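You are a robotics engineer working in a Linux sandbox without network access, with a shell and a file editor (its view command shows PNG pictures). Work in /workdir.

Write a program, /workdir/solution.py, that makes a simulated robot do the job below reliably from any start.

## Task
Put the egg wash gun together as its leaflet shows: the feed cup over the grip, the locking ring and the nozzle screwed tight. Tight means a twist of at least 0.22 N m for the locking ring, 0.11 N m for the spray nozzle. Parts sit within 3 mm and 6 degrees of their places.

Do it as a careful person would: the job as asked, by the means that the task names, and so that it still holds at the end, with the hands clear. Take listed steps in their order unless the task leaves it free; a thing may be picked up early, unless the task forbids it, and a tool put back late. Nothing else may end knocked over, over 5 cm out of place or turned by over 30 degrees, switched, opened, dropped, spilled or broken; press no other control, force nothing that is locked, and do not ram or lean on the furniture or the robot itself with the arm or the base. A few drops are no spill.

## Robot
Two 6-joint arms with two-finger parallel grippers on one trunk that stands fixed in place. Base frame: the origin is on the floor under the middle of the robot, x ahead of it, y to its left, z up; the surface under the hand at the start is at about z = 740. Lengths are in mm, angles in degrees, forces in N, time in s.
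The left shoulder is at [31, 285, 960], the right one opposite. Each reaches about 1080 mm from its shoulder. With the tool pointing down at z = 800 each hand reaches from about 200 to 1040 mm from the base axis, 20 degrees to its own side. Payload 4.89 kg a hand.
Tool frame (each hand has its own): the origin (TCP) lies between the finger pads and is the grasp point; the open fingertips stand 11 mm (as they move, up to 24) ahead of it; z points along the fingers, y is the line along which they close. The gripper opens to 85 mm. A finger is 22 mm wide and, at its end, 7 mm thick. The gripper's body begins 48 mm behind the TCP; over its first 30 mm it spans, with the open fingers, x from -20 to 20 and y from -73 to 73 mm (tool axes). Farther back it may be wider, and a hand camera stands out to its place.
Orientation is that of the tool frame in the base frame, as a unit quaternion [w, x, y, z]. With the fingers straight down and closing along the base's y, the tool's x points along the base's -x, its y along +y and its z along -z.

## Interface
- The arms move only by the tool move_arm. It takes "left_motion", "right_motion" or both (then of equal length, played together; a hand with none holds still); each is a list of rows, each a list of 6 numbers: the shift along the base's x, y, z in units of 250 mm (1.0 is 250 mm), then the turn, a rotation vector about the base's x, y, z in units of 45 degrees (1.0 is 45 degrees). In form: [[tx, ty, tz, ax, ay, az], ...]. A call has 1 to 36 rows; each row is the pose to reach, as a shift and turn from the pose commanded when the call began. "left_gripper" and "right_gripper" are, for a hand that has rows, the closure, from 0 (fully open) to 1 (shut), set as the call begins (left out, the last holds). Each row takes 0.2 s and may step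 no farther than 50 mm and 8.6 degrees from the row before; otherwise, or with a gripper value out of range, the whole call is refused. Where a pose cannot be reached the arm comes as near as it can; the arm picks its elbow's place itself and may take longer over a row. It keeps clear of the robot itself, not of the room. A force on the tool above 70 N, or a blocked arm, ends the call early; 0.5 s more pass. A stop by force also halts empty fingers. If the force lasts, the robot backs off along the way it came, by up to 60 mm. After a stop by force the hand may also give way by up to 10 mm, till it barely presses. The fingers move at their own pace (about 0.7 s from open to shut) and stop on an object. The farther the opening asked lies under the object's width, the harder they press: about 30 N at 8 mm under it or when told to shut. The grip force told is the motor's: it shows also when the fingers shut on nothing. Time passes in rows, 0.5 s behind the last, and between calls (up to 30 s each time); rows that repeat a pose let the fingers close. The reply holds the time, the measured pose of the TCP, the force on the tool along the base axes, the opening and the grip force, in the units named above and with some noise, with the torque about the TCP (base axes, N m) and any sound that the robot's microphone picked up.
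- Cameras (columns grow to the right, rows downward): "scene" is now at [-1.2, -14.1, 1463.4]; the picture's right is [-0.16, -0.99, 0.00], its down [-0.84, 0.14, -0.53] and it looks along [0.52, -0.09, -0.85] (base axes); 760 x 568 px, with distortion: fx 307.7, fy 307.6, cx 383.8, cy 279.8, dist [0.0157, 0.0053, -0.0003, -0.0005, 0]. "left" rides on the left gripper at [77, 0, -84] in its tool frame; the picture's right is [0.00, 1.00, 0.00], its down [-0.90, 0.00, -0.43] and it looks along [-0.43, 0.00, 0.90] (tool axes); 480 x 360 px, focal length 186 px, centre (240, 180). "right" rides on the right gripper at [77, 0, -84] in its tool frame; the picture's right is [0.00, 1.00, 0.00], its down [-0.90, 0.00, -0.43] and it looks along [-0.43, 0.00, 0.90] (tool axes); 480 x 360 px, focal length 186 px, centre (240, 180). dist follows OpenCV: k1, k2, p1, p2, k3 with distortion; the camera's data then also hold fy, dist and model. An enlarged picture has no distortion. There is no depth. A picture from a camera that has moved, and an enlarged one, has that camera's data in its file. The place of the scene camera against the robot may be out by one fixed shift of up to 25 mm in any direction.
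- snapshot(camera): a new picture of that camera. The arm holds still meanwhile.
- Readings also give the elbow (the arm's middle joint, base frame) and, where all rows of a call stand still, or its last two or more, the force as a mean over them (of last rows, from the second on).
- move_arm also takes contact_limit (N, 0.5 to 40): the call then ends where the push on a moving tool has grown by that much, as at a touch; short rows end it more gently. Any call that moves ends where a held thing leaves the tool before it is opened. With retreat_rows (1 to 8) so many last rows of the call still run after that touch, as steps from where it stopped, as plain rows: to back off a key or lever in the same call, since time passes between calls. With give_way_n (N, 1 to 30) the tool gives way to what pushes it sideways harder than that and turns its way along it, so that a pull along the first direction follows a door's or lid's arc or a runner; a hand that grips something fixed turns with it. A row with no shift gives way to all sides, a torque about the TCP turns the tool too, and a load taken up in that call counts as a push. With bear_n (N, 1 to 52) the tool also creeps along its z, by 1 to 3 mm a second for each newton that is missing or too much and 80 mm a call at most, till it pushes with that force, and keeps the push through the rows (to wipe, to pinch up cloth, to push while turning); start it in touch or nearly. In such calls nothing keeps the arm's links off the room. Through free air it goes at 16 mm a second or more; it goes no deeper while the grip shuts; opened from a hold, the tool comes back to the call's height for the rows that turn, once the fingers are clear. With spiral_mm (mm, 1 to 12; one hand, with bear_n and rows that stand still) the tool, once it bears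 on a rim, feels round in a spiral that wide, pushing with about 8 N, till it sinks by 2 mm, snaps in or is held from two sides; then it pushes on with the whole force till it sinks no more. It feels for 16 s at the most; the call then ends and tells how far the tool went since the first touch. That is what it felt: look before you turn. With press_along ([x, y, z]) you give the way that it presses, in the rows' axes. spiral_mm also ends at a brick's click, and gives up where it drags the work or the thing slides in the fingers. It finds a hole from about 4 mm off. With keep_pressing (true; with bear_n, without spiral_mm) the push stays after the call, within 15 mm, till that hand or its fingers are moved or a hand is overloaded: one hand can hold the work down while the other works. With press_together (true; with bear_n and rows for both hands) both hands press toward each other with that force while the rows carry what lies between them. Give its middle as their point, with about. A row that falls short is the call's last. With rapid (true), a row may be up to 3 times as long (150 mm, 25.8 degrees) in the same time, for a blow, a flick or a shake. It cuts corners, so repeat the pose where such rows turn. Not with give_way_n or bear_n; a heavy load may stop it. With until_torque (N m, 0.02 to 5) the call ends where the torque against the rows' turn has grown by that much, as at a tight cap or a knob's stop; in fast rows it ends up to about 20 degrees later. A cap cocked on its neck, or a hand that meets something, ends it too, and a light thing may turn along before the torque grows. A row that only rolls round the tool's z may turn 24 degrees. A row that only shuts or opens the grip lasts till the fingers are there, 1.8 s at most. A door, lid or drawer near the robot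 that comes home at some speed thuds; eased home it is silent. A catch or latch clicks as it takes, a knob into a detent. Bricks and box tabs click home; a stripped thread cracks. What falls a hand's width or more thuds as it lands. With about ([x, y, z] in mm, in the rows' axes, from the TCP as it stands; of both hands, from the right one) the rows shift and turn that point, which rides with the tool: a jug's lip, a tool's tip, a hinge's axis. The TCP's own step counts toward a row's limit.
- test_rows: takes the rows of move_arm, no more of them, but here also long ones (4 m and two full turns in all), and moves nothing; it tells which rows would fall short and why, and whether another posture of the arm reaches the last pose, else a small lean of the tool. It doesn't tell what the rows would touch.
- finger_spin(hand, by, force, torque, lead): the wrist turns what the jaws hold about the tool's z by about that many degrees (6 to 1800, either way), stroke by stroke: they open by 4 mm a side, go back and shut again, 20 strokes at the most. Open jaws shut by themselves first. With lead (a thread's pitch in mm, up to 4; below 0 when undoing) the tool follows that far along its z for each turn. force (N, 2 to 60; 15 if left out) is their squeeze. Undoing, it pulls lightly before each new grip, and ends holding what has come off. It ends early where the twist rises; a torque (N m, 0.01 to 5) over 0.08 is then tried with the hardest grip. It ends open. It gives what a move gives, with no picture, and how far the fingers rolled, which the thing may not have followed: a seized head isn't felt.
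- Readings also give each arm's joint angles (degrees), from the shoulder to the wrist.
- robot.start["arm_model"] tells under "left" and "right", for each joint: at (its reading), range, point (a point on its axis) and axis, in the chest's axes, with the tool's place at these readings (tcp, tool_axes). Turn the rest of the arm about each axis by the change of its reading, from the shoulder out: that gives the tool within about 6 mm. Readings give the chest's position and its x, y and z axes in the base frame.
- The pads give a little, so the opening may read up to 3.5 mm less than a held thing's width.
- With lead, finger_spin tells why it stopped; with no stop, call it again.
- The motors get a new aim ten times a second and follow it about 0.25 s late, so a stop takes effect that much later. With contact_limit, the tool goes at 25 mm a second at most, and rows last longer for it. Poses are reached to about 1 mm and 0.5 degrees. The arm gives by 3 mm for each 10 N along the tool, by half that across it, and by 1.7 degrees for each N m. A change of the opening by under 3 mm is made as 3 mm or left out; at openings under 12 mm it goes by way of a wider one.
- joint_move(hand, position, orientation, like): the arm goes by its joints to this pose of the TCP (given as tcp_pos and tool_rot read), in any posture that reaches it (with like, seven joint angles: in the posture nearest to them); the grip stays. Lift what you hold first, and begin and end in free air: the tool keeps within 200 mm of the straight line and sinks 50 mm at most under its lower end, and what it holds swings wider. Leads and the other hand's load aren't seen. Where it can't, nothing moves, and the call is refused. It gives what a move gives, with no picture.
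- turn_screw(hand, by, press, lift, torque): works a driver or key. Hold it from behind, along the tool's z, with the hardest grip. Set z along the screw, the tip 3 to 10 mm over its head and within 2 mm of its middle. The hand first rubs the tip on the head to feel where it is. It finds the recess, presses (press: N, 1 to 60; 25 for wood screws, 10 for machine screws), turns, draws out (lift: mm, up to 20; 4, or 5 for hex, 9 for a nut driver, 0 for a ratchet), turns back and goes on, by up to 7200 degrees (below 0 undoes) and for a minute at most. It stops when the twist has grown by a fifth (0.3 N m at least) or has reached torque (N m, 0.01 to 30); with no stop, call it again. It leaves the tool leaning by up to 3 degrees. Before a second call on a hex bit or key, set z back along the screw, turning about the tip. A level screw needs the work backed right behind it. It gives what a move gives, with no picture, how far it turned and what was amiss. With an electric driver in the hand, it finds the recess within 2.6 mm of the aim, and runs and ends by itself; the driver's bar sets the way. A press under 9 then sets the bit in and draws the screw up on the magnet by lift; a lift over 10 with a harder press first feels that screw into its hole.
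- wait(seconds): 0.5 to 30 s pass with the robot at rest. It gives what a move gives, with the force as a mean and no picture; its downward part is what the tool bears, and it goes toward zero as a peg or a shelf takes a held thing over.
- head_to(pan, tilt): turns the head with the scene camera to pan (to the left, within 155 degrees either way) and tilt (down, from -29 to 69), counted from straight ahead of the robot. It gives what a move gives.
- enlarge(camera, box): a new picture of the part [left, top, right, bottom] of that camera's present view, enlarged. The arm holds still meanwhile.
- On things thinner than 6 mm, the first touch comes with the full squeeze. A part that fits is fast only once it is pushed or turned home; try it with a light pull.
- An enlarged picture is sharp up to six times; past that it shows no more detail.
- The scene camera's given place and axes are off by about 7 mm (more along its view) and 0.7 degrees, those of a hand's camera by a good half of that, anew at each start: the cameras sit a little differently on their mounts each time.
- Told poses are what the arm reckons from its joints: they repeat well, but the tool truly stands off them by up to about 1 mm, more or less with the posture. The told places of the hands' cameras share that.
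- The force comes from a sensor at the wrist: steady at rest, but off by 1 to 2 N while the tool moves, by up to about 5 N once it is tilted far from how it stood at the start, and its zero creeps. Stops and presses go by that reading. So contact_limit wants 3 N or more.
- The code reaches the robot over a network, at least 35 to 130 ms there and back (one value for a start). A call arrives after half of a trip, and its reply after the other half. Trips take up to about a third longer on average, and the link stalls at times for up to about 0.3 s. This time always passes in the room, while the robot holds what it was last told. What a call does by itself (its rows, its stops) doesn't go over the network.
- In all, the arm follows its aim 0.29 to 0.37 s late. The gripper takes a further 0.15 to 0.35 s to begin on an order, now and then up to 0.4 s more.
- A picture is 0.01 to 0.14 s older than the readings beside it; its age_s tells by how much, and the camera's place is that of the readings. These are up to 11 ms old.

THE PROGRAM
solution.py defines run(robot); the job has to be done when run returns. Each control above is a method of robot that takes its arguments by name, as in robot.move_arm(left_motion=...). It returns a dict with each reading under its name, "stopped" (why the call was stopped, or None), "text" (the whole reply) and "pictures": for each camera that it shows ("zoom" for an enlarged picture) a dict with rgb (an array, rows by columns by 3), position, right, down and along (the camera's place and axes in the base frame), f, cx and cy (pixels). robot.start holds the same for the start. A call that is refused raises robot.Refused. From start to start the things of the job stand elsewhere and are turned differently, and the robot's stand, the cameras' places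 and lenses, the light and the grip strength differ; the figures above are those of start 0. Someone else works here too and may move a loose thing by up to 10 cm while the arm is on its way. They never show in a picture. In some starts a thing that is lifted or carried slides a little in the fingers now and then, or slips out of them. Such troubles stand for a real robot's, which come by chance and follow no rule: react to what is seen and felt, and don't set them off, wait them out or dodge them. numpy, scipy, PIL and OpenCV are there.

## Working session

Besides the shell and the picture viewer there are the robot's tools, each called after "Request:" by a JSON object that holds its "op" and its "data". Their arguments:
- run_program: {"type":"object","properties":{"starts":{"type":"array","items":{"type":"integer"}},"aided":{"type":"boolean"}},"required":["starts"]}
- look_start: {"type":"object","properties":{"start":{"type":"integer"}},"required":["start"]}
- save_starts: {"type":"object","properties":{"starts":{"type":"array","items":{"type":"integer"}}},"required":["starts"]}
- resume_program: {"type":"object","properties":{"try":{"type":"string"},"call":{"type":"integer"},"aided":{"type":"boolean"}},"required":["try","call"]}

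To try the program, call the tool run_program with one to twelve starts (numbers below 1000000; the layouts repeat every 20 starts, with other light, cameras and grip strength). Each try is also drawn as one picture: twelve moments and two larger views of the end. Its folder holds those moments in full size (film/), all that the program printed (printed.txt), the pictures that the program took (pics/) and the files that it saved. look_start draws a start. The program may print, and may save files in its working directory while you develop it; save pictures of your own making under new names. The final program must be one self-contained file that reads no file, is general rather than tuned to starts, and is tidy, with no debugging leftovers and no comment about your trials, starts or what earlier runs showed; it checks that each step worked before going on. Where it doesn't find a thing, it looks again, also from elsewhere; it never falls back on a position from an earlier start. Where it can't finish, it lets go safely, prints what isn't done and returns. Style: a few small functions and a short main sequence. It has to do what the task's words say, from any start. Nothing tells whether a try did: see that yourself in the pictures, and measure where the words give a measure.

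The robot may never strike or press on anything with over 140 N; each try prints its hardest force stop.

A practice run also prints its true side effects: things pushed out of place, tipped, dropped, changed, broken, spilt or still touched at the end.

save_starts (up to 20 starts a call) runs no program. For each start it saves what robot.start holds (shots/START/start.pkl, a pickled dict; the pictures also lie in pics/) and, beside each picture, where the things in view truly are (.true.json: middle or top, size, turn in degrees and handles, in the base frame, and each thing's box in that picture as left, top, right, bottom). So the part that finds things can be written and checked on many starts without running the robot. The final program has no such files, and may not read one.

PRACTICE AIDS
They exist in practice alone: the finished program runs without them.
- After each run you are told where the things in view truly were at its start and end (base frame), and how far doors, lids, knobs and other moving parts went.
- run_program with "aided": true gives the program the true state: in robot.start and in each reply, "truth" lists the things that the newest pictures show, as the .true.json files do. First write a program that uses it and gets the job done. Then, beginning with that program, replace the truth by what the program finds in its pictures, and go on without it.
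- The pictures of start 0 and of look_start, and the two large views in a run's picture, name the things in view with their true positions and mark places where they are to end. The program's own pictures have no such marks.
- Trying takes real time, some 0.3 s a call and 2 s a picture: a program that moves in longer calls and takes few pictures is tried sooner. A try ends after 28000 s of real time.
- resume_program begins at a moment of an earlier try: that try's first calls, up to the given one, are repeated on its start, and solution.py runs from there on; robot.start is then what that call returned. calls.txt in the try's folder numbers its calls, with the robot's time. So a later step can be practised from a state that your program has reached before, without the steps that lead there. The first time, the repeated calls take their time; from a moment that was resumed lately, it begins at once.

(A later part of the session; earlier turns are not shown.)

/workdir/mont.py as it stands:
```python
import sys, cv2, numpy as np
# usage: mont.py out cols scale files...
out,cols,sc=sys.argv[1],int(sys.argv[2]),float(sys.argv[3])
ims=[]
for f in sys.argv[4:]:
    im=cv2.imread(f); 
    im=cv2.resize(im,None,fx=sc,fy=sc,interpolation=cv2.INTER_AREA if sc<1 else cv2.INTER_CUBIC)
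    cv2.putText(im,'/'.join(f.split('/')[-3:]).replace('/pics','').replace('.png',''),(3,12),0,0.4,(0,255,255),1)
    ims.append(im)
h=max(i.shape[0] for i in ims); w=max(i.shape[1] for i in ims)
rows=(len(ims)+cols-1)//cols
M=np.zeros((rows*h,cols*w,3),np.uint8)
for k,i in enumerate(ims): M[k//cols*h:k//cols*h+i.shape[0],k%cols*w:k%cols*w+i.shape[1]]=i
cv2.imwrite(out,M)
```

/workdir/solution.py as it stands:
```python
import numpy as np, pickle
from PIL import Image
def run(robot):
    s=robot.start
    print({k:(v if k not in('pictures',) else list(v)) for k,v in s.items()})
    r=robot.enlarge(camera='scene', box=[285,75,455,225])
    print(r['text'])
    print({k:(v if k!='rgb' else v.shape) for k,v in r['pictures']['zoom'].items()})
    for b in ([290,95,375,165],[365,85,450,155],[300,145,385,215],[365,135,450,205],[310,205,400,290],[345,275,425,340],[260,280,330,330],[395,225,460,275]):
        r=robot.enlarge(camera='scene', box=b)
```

View /tmp/a.png

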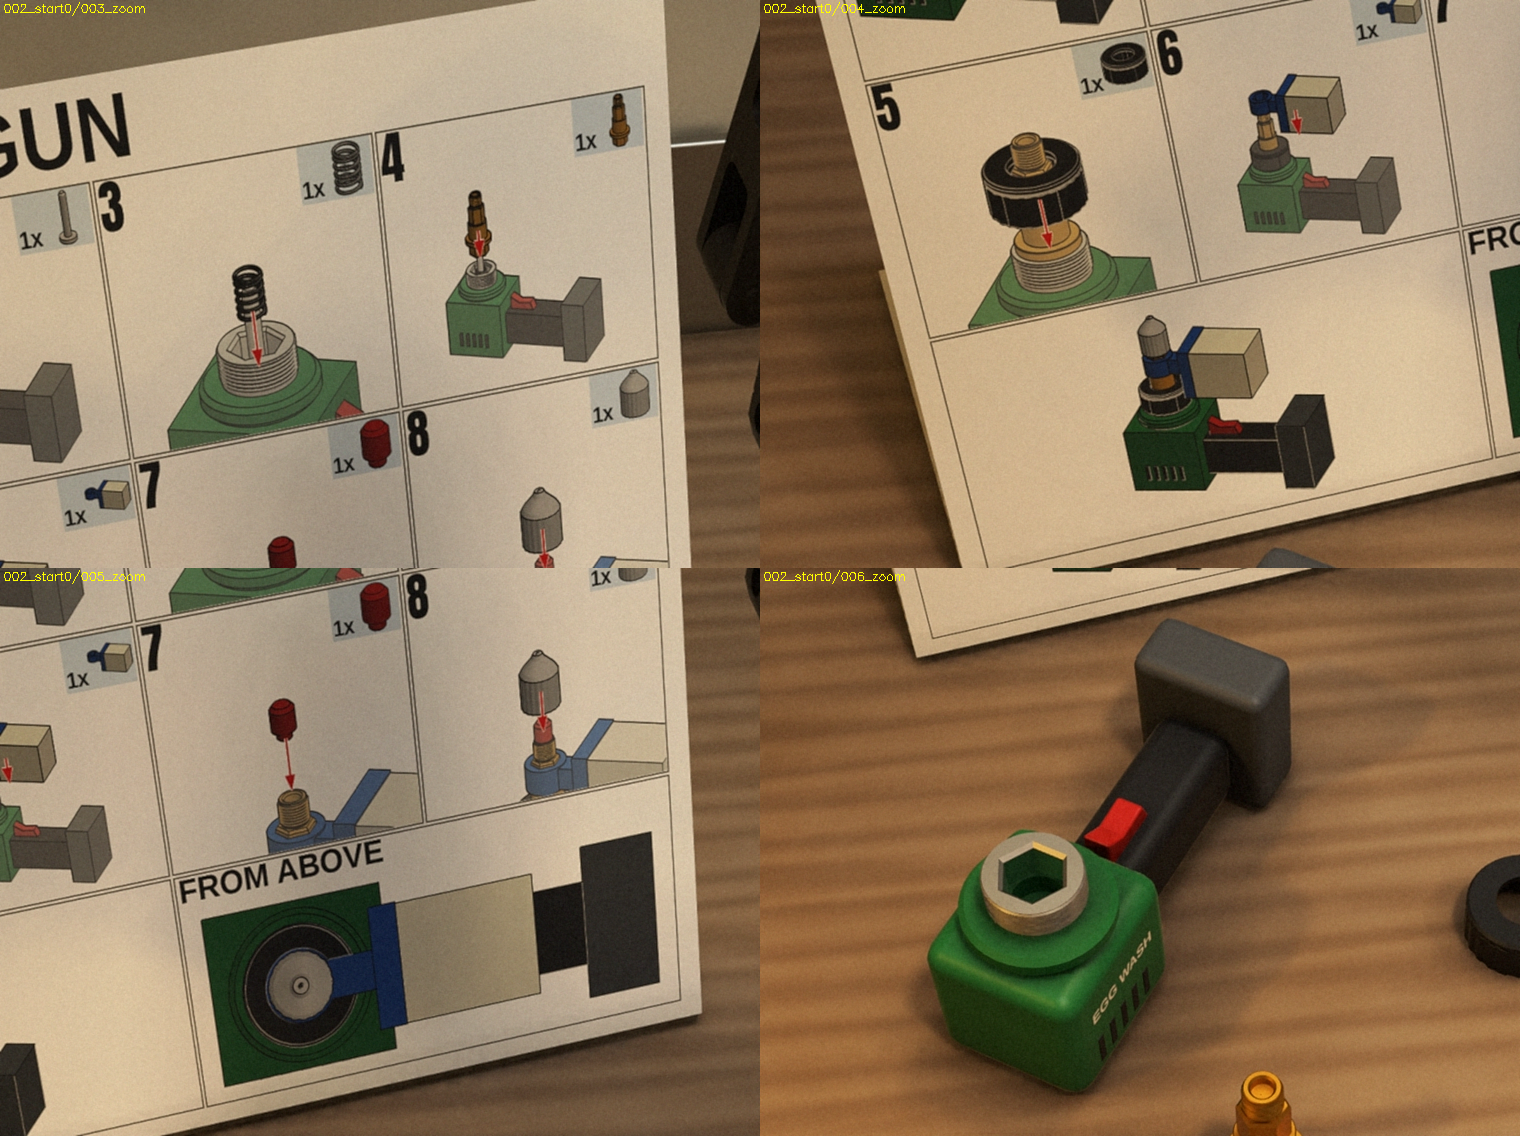

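View /tmp/b.png

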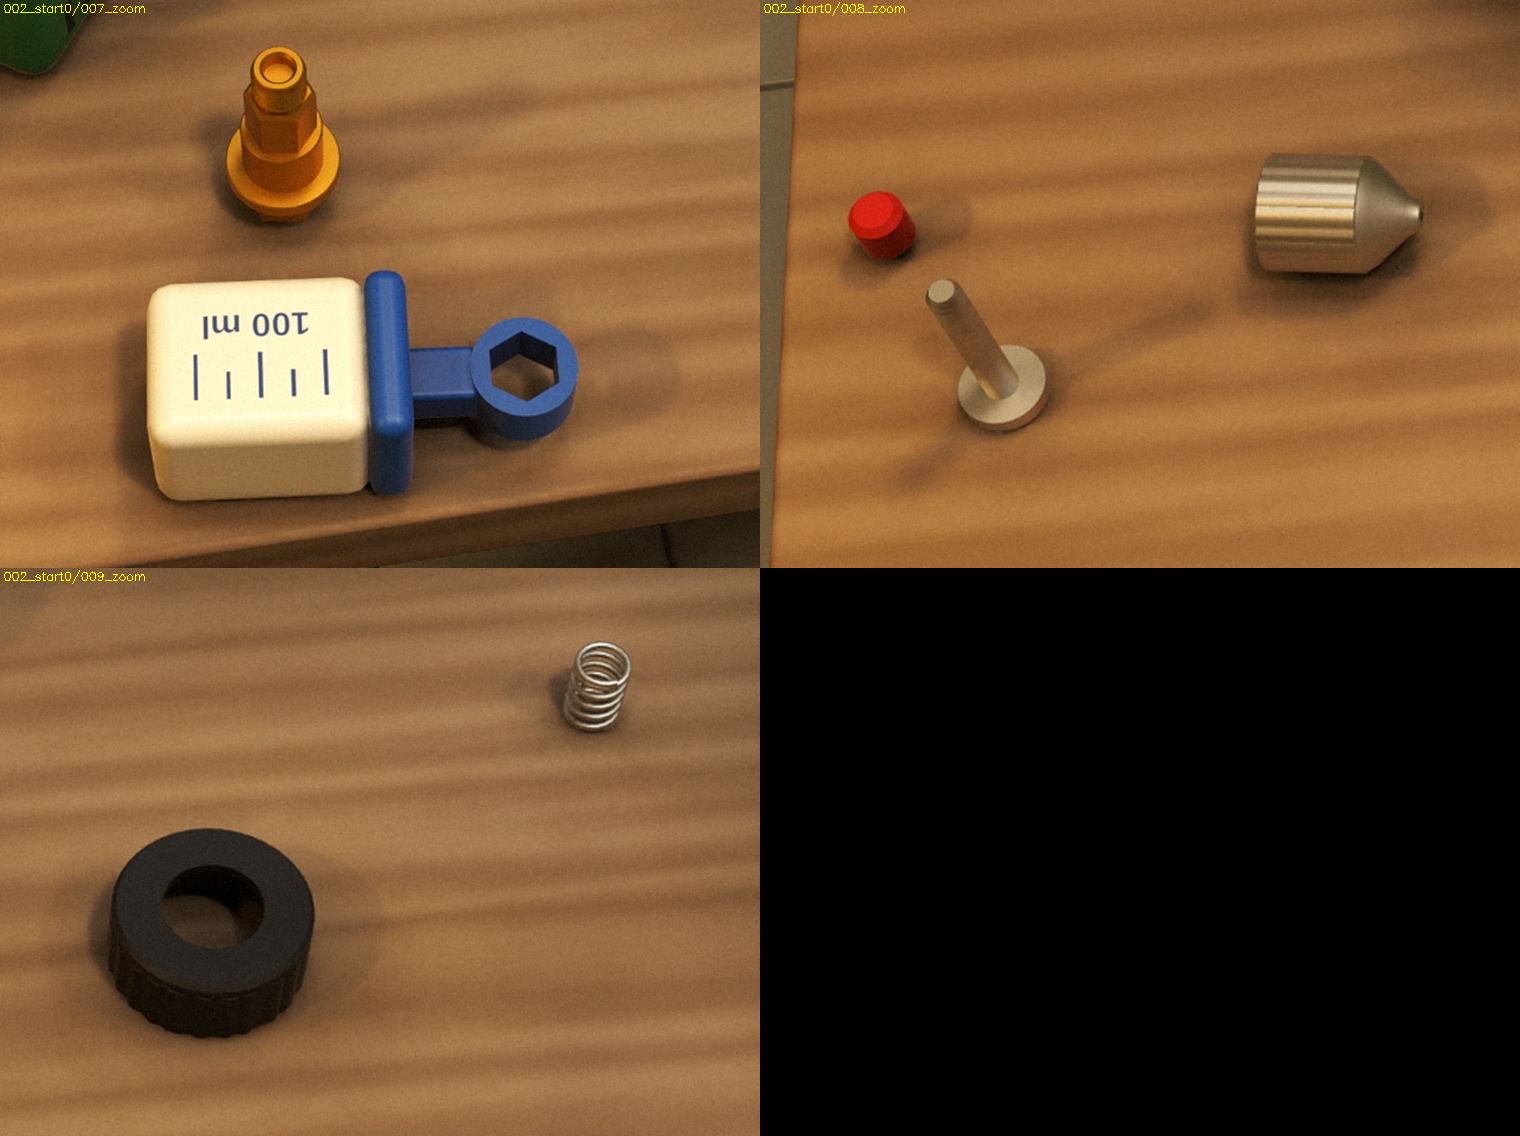

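```bash
cd /workdir; python3 - <<'E'
import pickle, json, numpy as np
names=['spray gun body','gun piston','piston spring','pump barrel','feed cup','swirl valve','locking ring','spray nozzle','leaflet']
print(names)
for s in range(20):
    T={}
    for c in ('scene','left','right'):
        for t in json.load(open(f'/workdir/shots/{s}/pics/000_{c}.true.json'))['things']: T[t['name']]=t
    print(s, ' | '.join((f"{T[n]['centre'][0]:.0f},{T[n]['centre'][1]:.0f},{T[n]['centre'][2]:.0f} y{T[n]['yaw']:.0f}"+(f" t{T[n]['tilt']}" if T[n]['tilt'] else '')) if n in T else 'NONE' for n in names))
E
python3 mont.py /tmp/a.png 3 0.8 shots/{1,2,3,4,5,6,7,8,9}/pics/000_scene.png; python3 mont.py /tmp/b.png 3 0.8 shots/{10,11,12,13,14,15,16,17,18}/pics/000_scene.png
```

```text
['spray gun body', 'gun piston', 'piston spring', 'pump barrel', 'feed cup', 'swirl valve', 'locking ring', 'spray nozzle', 'leaflet']
0 525,-2,786 y-35 | 365,196,766 y-56 | 545,-281,750 y-166 | 380,-41,776 y-70 | 302,-53,765 y84 | 409,223,748 y9 | 484,-166,751 y-179 | 392,114,754 y-101 t90 | 801,-113,873 y-82
1 521,-51,786 y10 | 354,16,766 y-113 | 613,77,750 y24 | 564,165,776 y26 | 429,-250,765 y10 | 378,216,748 y-27 | 413,108,751 y-115 | 533,104,754 y22 t90 | 788,-9,873 y-86
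2 620,-38,786 y-61 | 725,-99,766 y-100 | 493,-165,750 y-62 | 582,146,776 y70 | 684,-242,765 y96 | 541,-181,748 y-82 | 472,-58,751 y-146 | 673,180,754 y160 t90 | 888,3,873 y-96
3 577,-196,786 y152 | 606,102,766 y6 | 625,167,750 y-180 | 640,-19,776 y-37 | 398,-183,765 y-63 | 571,133,748 y-91 | 501,24,751 y-29 | 381,-334,754 y85 t90 | 823,-156,873 y-84
4 509,61,786 y86 | 436,22,766 y-30 | 442,-44,750 y-173 | 395,152,776 y-59 | 463,-160,765 y-7 | 304,50,748 y-100 | 586,257,751 y-31 | 609,174,754 y17 t90 | 791,23,873 y-96
5 688,-20,786 y-50 | 537,-19,766 y180 | 432,-16,750 y115 | 515,34,776 y-179 | 592,-148,765 y22 | 458,275,748 y127 | 415,100,751 y104 | 475,235,754 y51 t90 | 713,263,873 y-39
6 421,9,786 y121 | 269,-67,766 y163 | 304,10,750 y-32 | 478,222,776 y-142 | 405,-314,765 y82 | 312,158,748 y94 | 549,112,751 y-104 | 513,-222,754 y-123 t90 | 750,9,873 y-103
7 563,-122,786 y-103 | 572,137,766 y24 | 658,134,750 y-137 | 369,-10,776 y123 | 407,-219,765 y72 | 456,-55,748 y98 | 411,92,751 y36 | 505,97,754 y61 t90 | 797,12,873 y-92
8 576,-19,786 y59 | 402,96,766 y16 | 448,102,750 y-178 | 455,157,776 y168 | 410,-107,765 y-28 | 476,-186,748 y-169 | 695,248,751 y-74 | 607,139,754 y-176 t90 | 810,-81,873 y-102
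9 549,19,786 y-97 | 361,158,766 y119 | 461,63,750 y-14 | 369,104,776 y99 | 390,-250,765 y13 | 446,5,748 y42 | 412,-115,751 y75 | 544,170,754 y-142 t90 | 795,-49,873 y-103
10 485,-15,786 y-90 | 272,24,766 y-37 | 580,25,750 y35 | 366,208,776 y119 | 502,-182,765 y-156 | 612,211,748 y136 | 370,123,751 y52 | 392,26,754 y-72 t90 | 748,4,873 y-93
11 488,150,786 y178 | 385,231,766 y142 | 438,9,750 y-141 | 474,318,776 y80 | 375,-190,765 y82 | 492,17,748 y113 | 536,292,751 y-93 | 448,79,754 y-175 t90 | 792,8,873 y-84
12 557,-136,786 y-106 | 551,21,766 y114 | 387,106,750 y104 | 379,-7,776 y92 | 539,-339,765 y-61 | 445,-144,748 y154 | 499,114,751 y124 | 441,252,754 y-3 t90 | 822,-10,873 y-107
13 561,34,786 y112 | 436,43,766 y47 | 553,307,750 y-131 | 371,219,776 y54 | 419,-208,765 y115 | 586,180,748 y42 | 466,232,751 y-39 | 387,-36,754 y2 t90 | 788,103,873 y-93
14 396,12,786 y166 | 391,259,766 y-11 | 663,219,750 y-139 | 361,165,776 y123 | 460,-154,765 y46 | 339,-204,748 y-76 | 551,166,751 y-56 | 547,0,754 y-168 t90 | 744,-81,873 y-79
15 684,-6,786 y-82 | 434,34,766 y-49 | 715,132,750 y-167 | 601,220,776 y125 | 558,-258,765 y-166 | 498,12,748 y-28 | 436,-24,751 y97 | 599,70,754 y-161 t90 | 865,29,873 y-88
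16 371,92,786 y-179 | 475,3,766 y-98 | 380,-132,750 y-167 | 561,160,776 y142 | 362,-334,765 y62 | 255,-56,748 y105 | 284,193,751 y-136 | 548,25,754 y-65 t90 | 735,-31,873 y-82
17 629,94,786 y-89 | 420,239,766 y70 | 558,81,750 y-164 | 563,333,776 y40 | 594,-98,765 y54 | 433,44,748 y-1 | 716,186,751 y13 | 781,341,754 y27 t90 | NONE
18 702,-62,786 y-54 | 556,241,766 y-46 | 573,115,750 y149 | 425,9,776 y-74 | 527,-85,765 y-73 | 586,203,748 y-44 | 648,128,751 y89 | 404,151,754 y9 t90 | 913,122,873 y-38
19 591,99,786 y-100 | 458,128,766 y-11 | 630,260,750 y80 | 480,-46,776 y-147 | 489,-139,765 y-160 | 676,256,748 y13 | 454,71,751 y-81 | 542,349,754 y-145 t90 | 843,148,873 y-103
```

View /tmp/a.png

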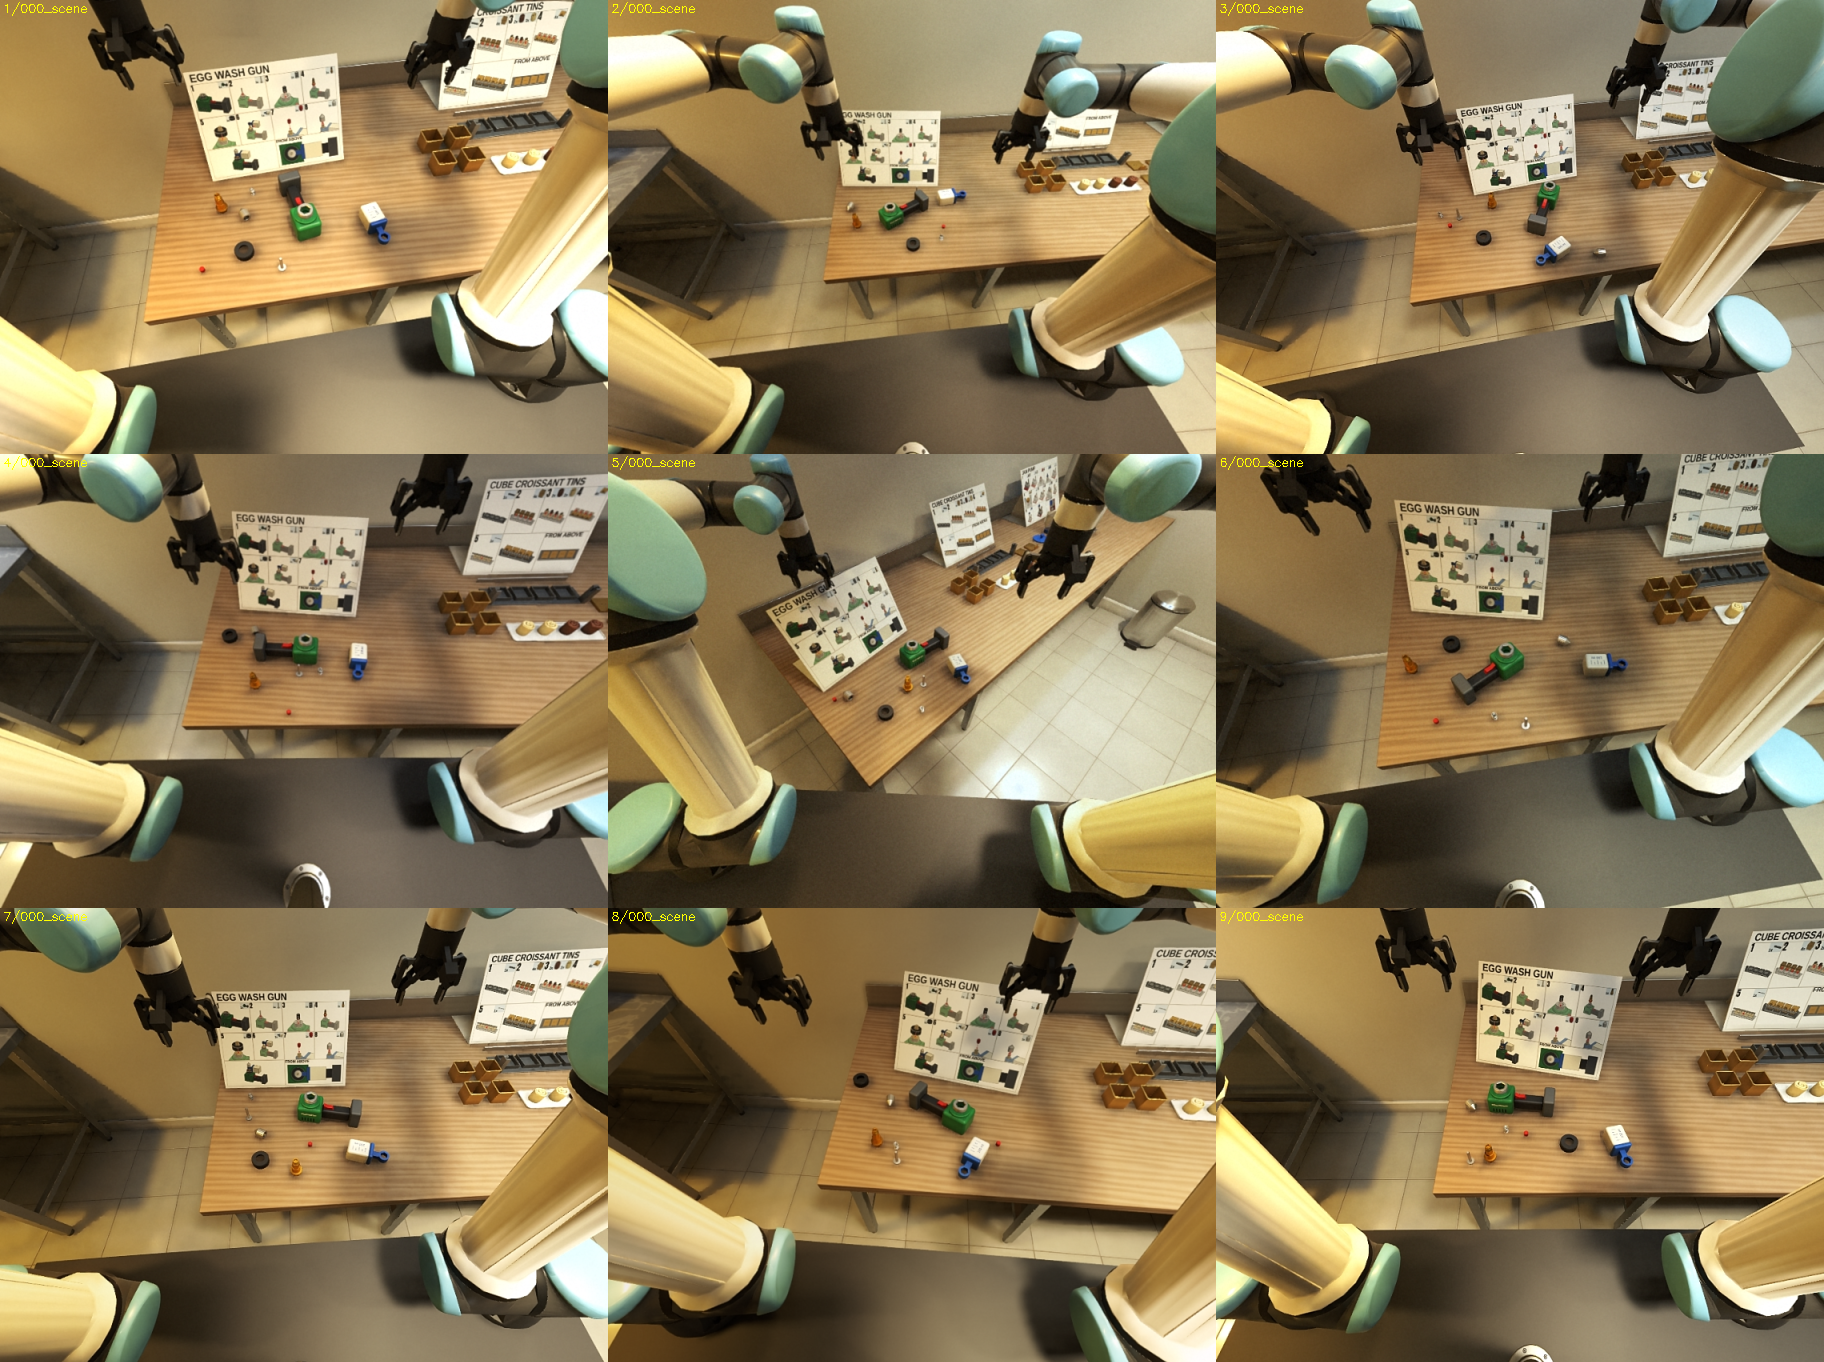

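View /tmp/b.png

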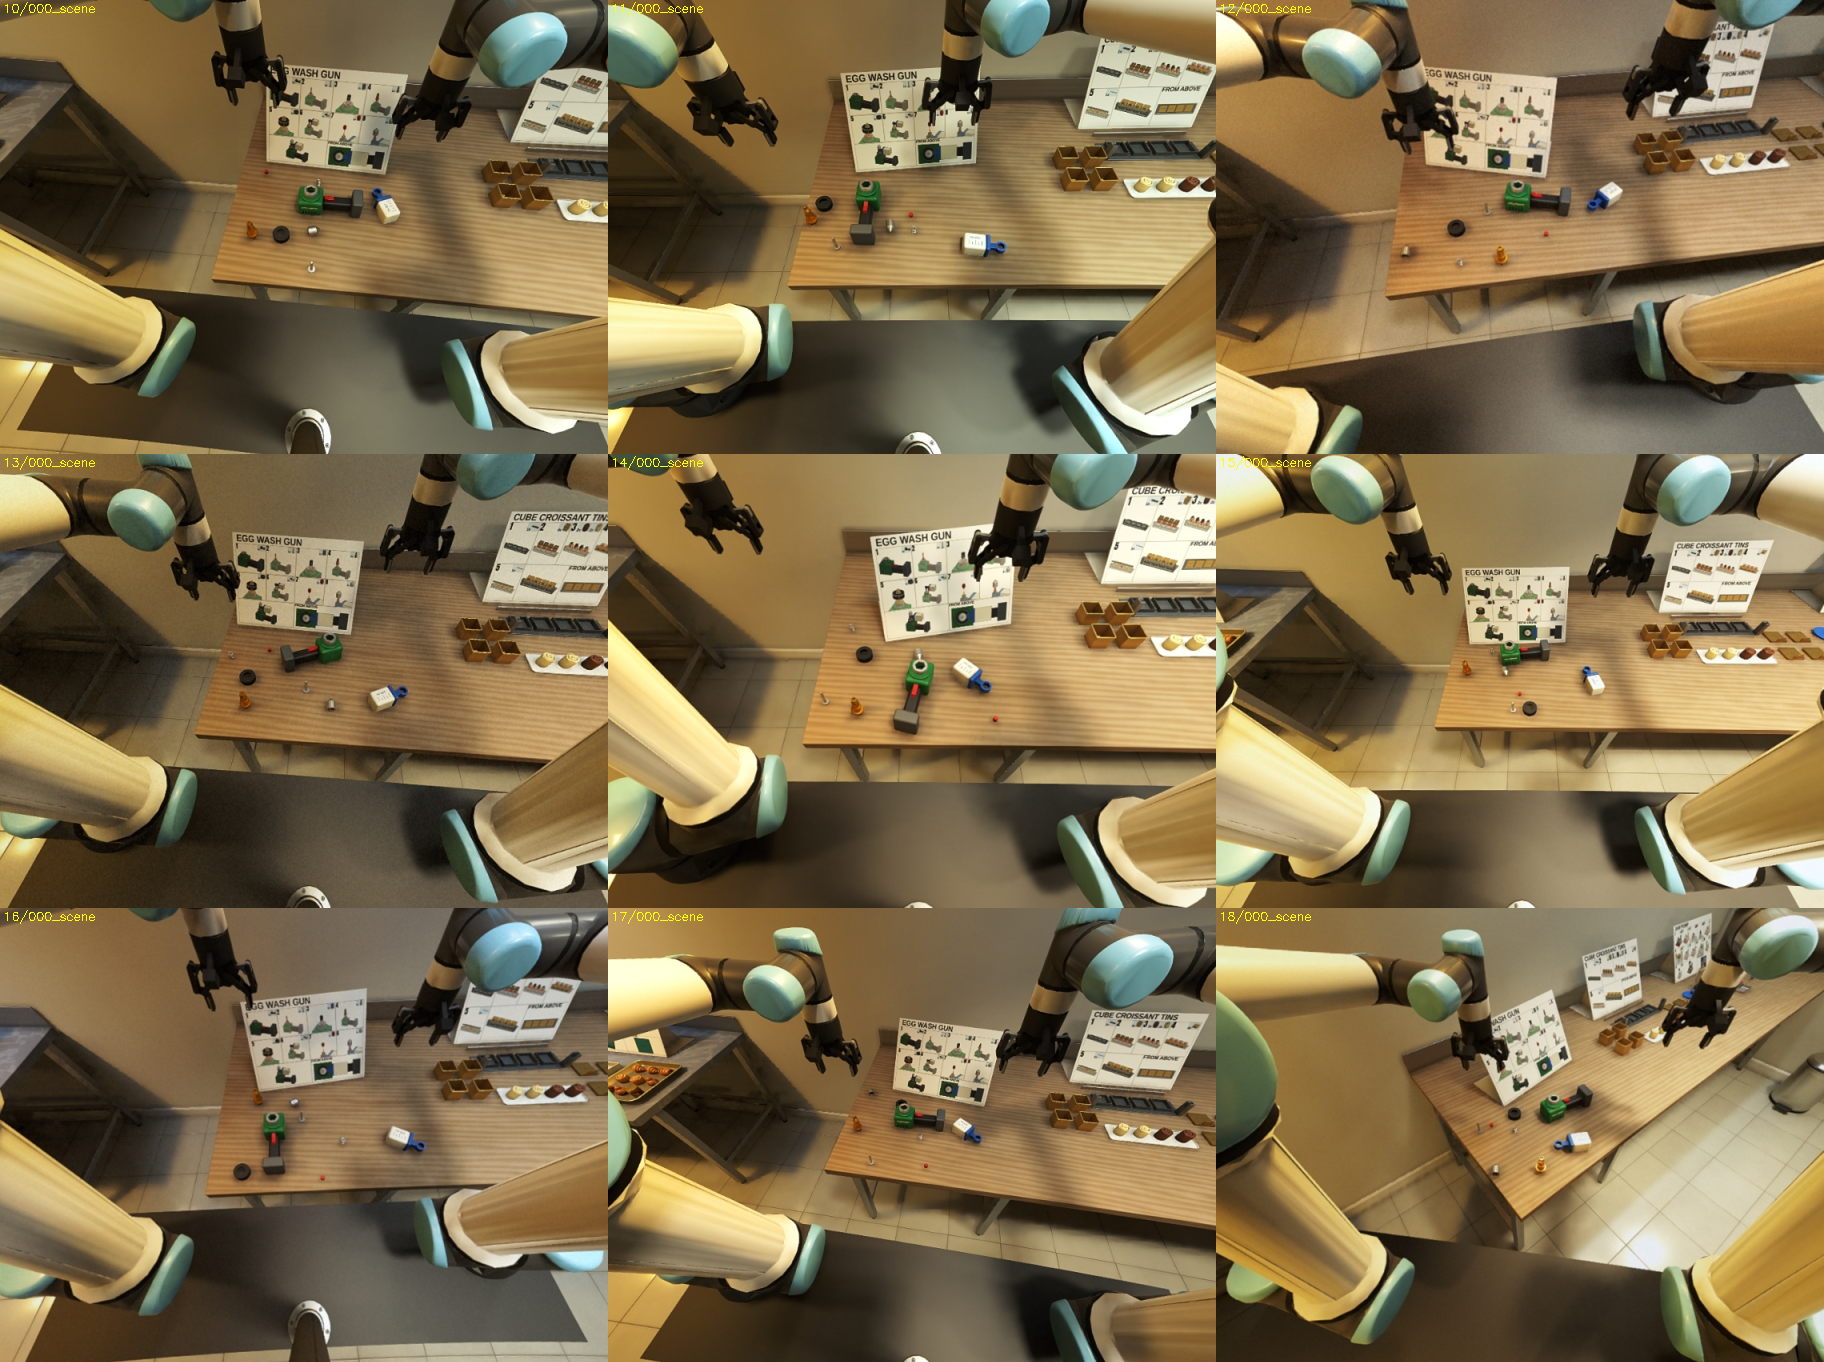

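```bash
mkdir -p /workdir/dev; cd /workdir; cat > dev/base0.py <<'E'
import numpy as np, cv2, pickle, time
from scipy.spatial.transform import Rotation as Rot
np.set_printoptions(precision=2, suppress=True, linewidth=160)
DOWN=np.diag([-1.,1.,-1.])
def Rz(a): return Rot.from_euler('z',a,degrees=True).as_matrix()
def Ry(a): return Rot.from_euler('y',a,degrees=True).as_matrix()
def Rx(a): return Rot.from_euler('x',a,degrees=True).as_matrix()
def down(yaw,tilt=0): return Rz(yaw)@DOWN@Ry(tilt)
class Bot:
    def __init__(s,robot):
        s.r=robot; s.last=robot.start; s.T={}; s.note(robot.start); s.log=[]
    def note(s,r):
        if 'left_tcp_pos' in r: s.last=r
        for t in r.get('truth',[]) or []: s.T[t['name']]=t
        return r
    def pose(s,h):
        w,x,y,z=s.last[h+'_tool_rot']
        return np.array(s.last[h+'_tcp_pos'],float),Rot.from_quat([x,y,z,w]).as_matrix()
    def call(s,name,**k): return s.note(getattr(s.r,name)(**k))
    def rel(s,h,d,rv=(0,0,0),step=40,astep=8,grip=None,hold=0,**k):
        d=np.array(d,float); rv=np.array(rv,float)
        n=max(1,int(np.ceil(max(np.linalg.norm(d)/step,np.linalg.norm(rv)/astep))))
        parts=int(np.ceil(n/(36-hold))); n=int(np.ceil(n/parts))
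        for p in range(parts):
            rows=[list(np.r_[d/250,rv/45]*(i+1)/n/parts) for i in range(n)]
            rows+=[rows[-1]]*hold
            a={h+'_motion':[[float(x) for x in r] for r in rows]}
            if grip is not None: a[h+'_gripper']=float(grip)
            r=s.call('move_arm',**a,**k)
            if r['stopped']: print('   stopped:',r['stopped']); break
        return r
    def go(s,h,p,R=None,**k):
        p0,R0=s.pose(h)
        rv=np.zeros(3) if R is None else Rot.from_matrix(R@R0.T).as_rotvec(degrees=True)
        return s.rel(h,np.array(p)-p0,rv,**k)
    def grip(s,h,opening):
        return s.rel(h,[0,0,0],grip=np.clip(1-opening/85,0,1),hold=1)
    def st(s,h,tag=''):
        r=s.last; p,R=s.pose(h)
        print(tag,'t',r['time'],h,p,'yaw %.1f'%np.degrees(np.arctan2(-R[1,0],-R[0,0])),'z',R[:,2]*57.3,'F',r[h+'_ft_force'],'M',r[h+'_wrist_torque'],'op',r[h+'_opening'],r[h+'_grip_force'])
    def zoom(s,h,P,mag=6):
        p,R=s.pose(h)
        q=R.T@(np.array(P)-p)-np.array([77,0,-84.])
        z=q@[-.431,0,.902]; u=240+186*q[1]/z; v=180+186*(q@[-.902,0,-.431])/z
        w,hh=240/mag,180/mag
        u=np.clip(u,w,480-w); v=np.clip(v,hh,360-hh)
        r=s.call('enlarge',camera=h,box=[int(round(x)) for x in (u-w,v-hh,u+w,v+hh)])
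        s.log.append(dict(hand=h,pose=s.pose(h),pic=r['pictures']['zoom'],P=P))
        return r
    def szoom(s,P,mag=6):
        c=s.r.start['pictures'].get('scene') or s.scene
        q=np.array(P)-c['position']; z=q@c['along']; u=c['cx']+c['f']*(q@c['right'])/z; v=c['cy']+c['f']*(q@c['down'])/z
        w,hh=380/mag,284/mag
        return s.call('enlarge',camera='scene',box=[int(round(x)) for x in (u-w,v-hh,u+w,v+hh)])
    def truth(s,*names):
        for n,t in s.T.items():
            if not names or any(x in n for x in names): print('   ',n,t['centre'],t['yaw'],t['tilt'],t['foot_top_z'])
E
cat > dev/e1.py <<'E'
def run(robot):
    b=Bot(robot)
    t0=time.time()
    r=b.go('left',[500,300,1100]); print(r['text']); print(r.keys(), list(r['pictures']), time.time()-t0)
    r=b.rel('left',[0,0,-20]); print(r['text'], time.time()-t0)
    # views of each part from the left camera
    def view(h,P,yaw,tilt,dist,mag):
        R=down(yaw,tilt)
        cam=np.array(P)-R@np.array([-.431,0,.902])*dist
        p=cam-R@np.array([77,0,-84.])
        b.go(h,p,R); b.st(h); print('   want',p); b.zoom(h,P,mag)
    C={n:np.array(t['centre']) for n,t in b.T.items()}
    h='left'
    a=np.radians(-35); mouth=C['spray gun body']-64*np.array([np.cos(a),np.sin(a),0]); mouth[2]=830
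    for y in (0,-60,-120): view(h,mouth,y,0,200,6)
    view(h,mouth,-90,25,200,6)
    view(h,mouth,-90,-20,220,6)
    view(h,C['spray gun body'],-90,-20,260,2.3)
    view(h,C['pump barrel'],-90,-35,260,4.5)
    view(h,C['pump barrel'],-120,-35,260,4.5)
    view(h,C['pump barrel'],-90,0,230,4.5)
    view(h,C['feed cup'],-90,0,230,3.2)
    view(h,C['feed cup'],-10,-35,260,3.5)
    view(h,C['gun piston'],0,-35,220,5.5)
    view(h,C['swirl valve'],-30,-45,200,6)
    view(h,C['spray nozzle'],-100,-35,260,6)
    pickle.dump(b.log,open('log.pkl','wb'))
    print(time.time()-t0)
E
cat dev/base0.py dev/e1.py > solution.py
```

```text
(no output)
```

Request:
{"op": "run_program", "data": {"starts": [0], "aided": true}}

```text
start 0: the program ran to its end; ended at 28 s after 30 calls; force stops 0; side effects: none; picture: runs/003_start0/film.png
truly, at the start (base frame, mm): spray gun body middle [525.0, -2.0, 786.0], turned -35.0 degrees; gun piston middle [365.0, 196.0, 766.0], turned -56.0 degrees; piston spring middle [545.0, -281.0, 750.0], turned -166.0 degrees; pump barrel middle [380.0, -41.0, 776.0], turned -70.0 degrees; feed cup middle [302.0, -53.0, 765.0], turned 84.0 degrees; swirl valve middle [409.0, 223.0, 748.0], turned 9.0 degrees; locking ring middle [484.0, -166.0, 751.0], turned -179.0 degrees; spray nozzle middle [392.0, 114.0, 754.0], turned -101.0 degrees; leaflet middle [801.0, -113.0, 873.0], turned -82.0 degrees
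truly, at the end (base frame, mm): spray gun body middle [525.0, -2.0, 786.0], turned -35.0 degrees; gun piston middle [365.0, 196.0, 766.0], turned -56.0 degrees; piston spring middle [545.0, -281.0, 750.0], turned -166.0 degrees; pump barrel middle [380.0, -41.0, 776.0], turned -70.0 degrees; feed cup middle [302.0, -53.0, 765.0], turned 84.0 degrees; swirl valve middle [409.0, 223.0, 748.0], turned 9.0 degrees; locking ring middle [484.0, -166.0, 751.0], turned -179.0 degrees; spray nozzle middle [392.0, 114.0, 754.0], turned -101.0 degrees; leaflet middle [801.0, -113.0, 873.0], turned -82.0 degrees
 0.01, 0.0]
right_opening: 85.1
right_grip_force: 0.0
right_joint angles: [2.0, -7.5, 0.0, 102.4, 94.9, 90.0, 2.0]
right_elbow: [4.0, -414.9, 1381.1]
left joints allow a turn about the tool's z of: [170.0, -170.0]
chest position: [0.0, 0.0, 959.8]
chest axes: [[1.0, 0.0, 0.0], [0.0, 1.0, 0.0], [0.0, 0.0, 1.0]]
head pan, tilt: [-9.4, 58.3] 0.8652853965759277
 t 5.0 left [463.4  35.2 926.2] yaw -0.0 z [  0.     0.11 -57.3 ] F [-0.2, -0.2, 0.1] M [0.03, -0.03, 0.0] op 85.1 0.1
   want [463.37  34.71 926.4 ]
 t 7.4 left [468.6  42.5 926.5] yaw -59.9 z [ -0.06  -0.1  -57.3 ] F [-0.5, -0.2, -0.2] M [0.01, -0.09, 0.01] op 85.1 0.0
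   want [467.97  42.68 926.4 ]
 t 9.8 left [476.4  42.9 926.3] yaw -120.0 z [ -0.21   0.14 -57.3 ] F [-0.7, 0.6, 0.1] M [-0.09, -0.11, 0.01] op 85.1 0.0
   want [477.17  42.68 926.4 ]
 t 11.6 left [473.2   1.6 922. ] yaw -90.2 z [  0.21  24.2  -51.94] F [0.2, 1.2, -0.9] M [-0.11, -0.01, 0.0] op 85.1 0.0
   want [472.57   2.31 921.26]
 t 13.6 left [472.1  91.3 930.7] yaw -90.3 z [  0.04 -19.4  -53.92] F [0.0, -0.2, 0.5] M [0.07, 0.0, 0.02] op 85.1 0.2
   want [472.57  90.59 931.44]
 t 14.8 left [525.1  82.5 915.6] yaw -89.4 z [ -0.15 -19.86 -53.75] F [-0.6, 0.0, 0.7] M [0.05, -0.07, 0.07] op 85.1 0.0
   want [525.    82.43 915.45]
 t 16.5 left [380.   73.9 879.8] yaw -90.2 z [  0.36 -32.84 -46.95] F [0.5, 0.4, 1.5] M [0.12, 0.07, -0.01] op 85.1 0.1
   want [380.    74.05 879.19]
 t 18.1 left [437.2  59.  879.2] yaw -120.0 z [-16.5  -28.45 -46.92] F [-0.6, 1.3, 0.5] M [-0.11, -0.08, 0.15] op 85.1 0.1
   want [437.53  58.64 879.19]
 t 20.1 left [380.4 -19.2 899.2] yaw -90.2 z [  0.     0.16 -57.3 ] F [-0.4, 0.1, -0.1] M [-0.01, -0.06, 0.0] op 85.1 0.0
   want [380.   -18.87 899.46]
 t 21.2 left [302.4 -30.5 888.2] yaw -89.7 z [ -0.     0.16 -57.3 ] F [-0.2, -0.1, -0.2] M [0.02, -0.01, 0.01] op 85.1 0.2
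   want [302.   -30.87 888.46]
 t 24.2 left [188.1 -33.6 868.6] yaw -10.3 z [ 32.65  -6.14 -46.69] F [1.5, -1.1, 1.5] M [0.2, 0.27, 0.06] op 85.1 0.0
   want [188.69 -33.02 868.19]
 t 26.2 left [267.5 154.4 853. ] yaw -2.0 z [ 32.6   -0.88 -47.11] F [1.2, -1.3, 1.0] M [0.22, 0.19, 0.12] op 85.1 0.0
   want [284.76 196.   849.52]
 t 27.2 left [267.5 154.5 852.9] yaw -2.0 z [ 32.6   -0.77 -47.11] F [1.4, -1.2, 1.0] M [0.21, 0.21, 0.1] op 85.1 0.0
   want [344.33 260.34 809.66]
 t 28.2 left [267.5 154.5 852.9] yaw -2.0 z [ 32.6   -0.77 -47.11] F [1.2, -1.4, 1.3] M [0.22, 0.21, 0.11] op 85.1 0.0
   want [411.98 227.31 857.19]
16.383999824523926
```

```bash
cd /workdir; ls runs runs/*3_start0 runs/*3_start0/pics; cat runs/*3_start0/printed.txt | cut -c1-260
```

```text
runs:
002_start0
003_start0

runs/003_start0:
calls.txt
film
film.png
log.pkl
pics
printed.txt
solution.py

runs/003_start0/pics:
000_left.json
000_left.png
000_right.json
000_right.png
000_scene.json
000_scene.png
005_zoom.json
005_zoom.png
007_zoom.json
007_zoom.png
009_zoom.json
009_zoom.png
012_zoom.json
012_zoom.png
014_zoom.json
014_zoom.png
016_zoom.json
016_zoom.png
018_zoom.json
018_zoom.png
021_zoom.json
021_zoom.png
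023_zoom.json
023_zoom.png
025_zoom.json
025_zoom.png
028_zoom.json
028_zoom.png
030_zoom.json
030_zoom.png
032_zoom.json
032_zoom.png
034_zoom.json
034_zoom.png
time: 1.8
left_tcp_pos: [499.8, 299.9, 1099.9]
left_tool_rot: [0.002, 0.0, 1.0, -0.001]
left_ft_force: [-0.1, 0.0, 0.0]
left_wrist_torque: [0.04, -0.01, 0.0]
left_opening: 85.1
left_grip_force: 0.1
left_joint angles: [-1.9, -7.4, 0.0, 103.3, 96.0, 89.9, -1.9]
left_elbow: [5.2, 411.2, 1381.0]
right_tcp_pos: [490.2, -271.0, 1106.2]
right_tool_rot: [0.0, 0.0, 1.0, 0.0]
right_ft_force: [-0.3, 0.1, -0.1]
right_wrist_torque: [-0.01, -0.03, 0.01]
right_opening: 85.1
right_grip_force: 0.1
right_joint angles: [2.0, -7.5, 0.0, 102.3, 94.9, 90.0, 2.0]
right_elbow: [4.0, -414.9, 1381.1]
left joints allow a turn about the tool's z of: [170.0, -170.0]
chest position: [-0.1, 0.1, 959.8]
chest axes: [[1.0, 0.0001, 0.0001], [-0.0001, 1.0, -0.0001], [-0.0001, 0.0001, 1.0]]
head pan, tilt: [-9.4, 58.3]
dict_keys(['stopped', 'text', 'time', 'left_tcp_pos', 'left_tool_rot', 'left_ft_force', 'left_wrist_torque', 'left_opening', 'left_grip_force', 'left_joint angles', 'left_elbow', 'right_tcp_pos', 'right_tool_rot', 'right_ft_force', 'right_wrist_torque', 'right
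time: 2.7
left_tcp_pos: [499.9, 299.7, 1080.1]
left_tool_rot: [0.0, 0.0, 1.0, 0.0]
left_ft_force: [-0.1, 0.2, 0.4]
left_wrist_torque: [-0.01, -0.02, 0.03]
left_opening: 85.1
left_grip_force: 0.1
left_joint angles: [-1.8, -6.9, 0.0, 105.7, 98.7, 90.0, -1.8]
left_elbow: [9.0, 411.0, 1382.0]
right_tcp_pos: [490.4, -271.1, 1106.2]
right_tool_rot: [0.0, 0.0, 1.0, 0.0]
right_ft_force: [0.0, -0.2, -0.2]
right_wrist_torque: [0.03, 0.01, 0.0]
right_opening: 85.1
right_grip_force: 0.0
right_joint angles: [2.0, -7.5, 0.0, 102.4, 94.9, 90.0, 2.0]
right_elbow: [4.0, -414.9, 1381.1]
left joints allow a turn about the tool's z of: [170.0, -170.0]
chest position: [0.0, 0.0, 959.8]
chest axes: [[1.0, 0.0, 0.0], [0.0, 1.0, 0.0], [0.0, 0.0, 1.0]]
head pan, tilt: [-9.4, 58.3] 0.8652853965759277
 t 5.0 left [463.4  35.2 926.2] yaw -0.0 z [  0.     0.11 -57.3 ] F [-0.2, -0.2, 0.1] M [0.03, -0.03, 0.0] op 85.1 0.1
   want [463.37  34.71 926.4 ]
 t 7.4 left [468.6  42.5 926.5] yaw -59.9 z [ -0.06  -0.1  -57.3 ] F [-0.5, -0.2, -0.2] M [0.01, -0.09, 0.01] op 85.1 0.0
   want [467.97  42.68 926.4 ]
 t 9.8 left [476.4  42.9 926.3] yaw -120.0 z [ -0.21   0.14 -57.3 ] F [-0.7, 0.6, 0.1] M [-0.09, -0.11, 0.01] op 85.1 0.0
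   want [477.17  42.68 926.4 ]
 t 11.6 left [473.2   1.6 922. ] yaw -90.2 z [  0.21  24.2  -51.94] F [0.2, 1.2, -0.9] M [-0.11, -0.01, 0.0] op 85.1 0.0
   want [472.57   2.31 921.26]
 t 13.6 left [472.1  91.3 930.7] yaw -90.3 z [  0.04 -19.4  -53.92] F [0.0, -0.2, 0.5] M [0.07, 0.0, 0.02] op 85.1 0.2
   want [472.57  90.59 931.44]
 t 14.8 left [525.1  82.5 915.6] yaw -89.4 z [ -0.15 -19.86 -53.75] F [-0.6, 0.0, 0.7] M [0.05, -0.07, 0.07] op 85.1 0.0
   want [525.    82.43 915.45]
 t 16.5 left [380.   73.9 879.8] yaw -90.2 z [  0.36 -32.84 -46.95] F [0.5, 0.4, 1.5] M [0.12, 0.07, -0.01] op 85.1 0.1
   want [380.    74.05 879.19]
 t 18.1 left [437.2  59.  879.2] yaw -120.0 z [-16.5  -28.45 -46.92] F [-0.6, 1.3, 0.5] M [-0.11, -0.08, 0.15] op 85.1 0.1
   want [437.53  58.64 879.19]
 t 20.1 left [380.4 -19.2 899.2] yaw -90.2 z [  0.     0.16 -57.3 ] F [-0.4, 0.1, -0.1] M [-0.01, -0.06, 0.0] op 85.1 0.0
   want [380.   -18.87 899.46]
 t 21.2 left [302.4 -30.5 888.2] yaw -89.7 z [ -0.     0.16 -57.3 ] F [-0.2, -0.1, -0.2] M [0.02, -0.01, 0.01] op 85.1 0.2
   want [302.   -30.87 888.46]
 t 24.2 left [188.1 -33.6 868.6] yaw -10.3 z [ 32.65  -6.14 -46.69] F [1.5, -1.1, 1.5] M [0.2, 0.27, 0.06] op 85.1 0.0
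   want [188.69 -33.02 868.19]
 t 26.2 left [267.5 154.4 853. ] yaw -2.0 z [ 32.6   -0.88 -47.11] F [1.2, -1.3, 1.0] M [0.22, 0.19, 0.12] op 85.1 0.0
   want [284.76 196.   849.52]
 t 27.2 left [267.5 154.5 852.9] yaw -2.0 z [ 32.6   -0.77 -47.11] F [1.4, -1.2, 1.0] M [0.21, 0.21, 0.1] op 85.1 0.0
   want [344.33 260.34 809.66]
 t 28.2 left [267.5 154.5 852.9] yaw -2.0 z [ 32.6   -0.77 -47.11] F [1.2, -1.4, 1.3] M [0.22, 0.21, 0.11] op 85.1 0.0
   want [411.98 227.31 857.19]
16.383999824523926
```

```bash
cd /workdir; P=runs/003_start0/pics; python3 mont.py /tmp/a.png 4 1 $P/0{05,07,09,12,14,16,18,21,23,25,28}_zoom.png; cat runs/003_start0/calls.txt | cut -c1-200 | tail -12; cat $P/005_zoom.json
```

```text
19 20.1 s move_arm
20 20.1 s enlarge
21 21.2 s move_arm
22 21.3 s enlarge
23 24.2 s move_arm
24 24.3 s enlarge
25 26.2 s move_arm
26 26.3 s enlarge
27 27.2 s move_arm
28 27.3 s enlarge
29 28.2 s move_arm
30 28.4 s enlarge
{"position": [387.1, 35.1, 1011.4], "right": [-0.0003, 1.0, 0.0013], "down": [0.9021, -0.0001, 0.4315], "along": [0.4315, 0.0012, -0.9021], "f": 1116.2, "cx": 246.0, "cy": 180.0, "age_s": 0.041}
```

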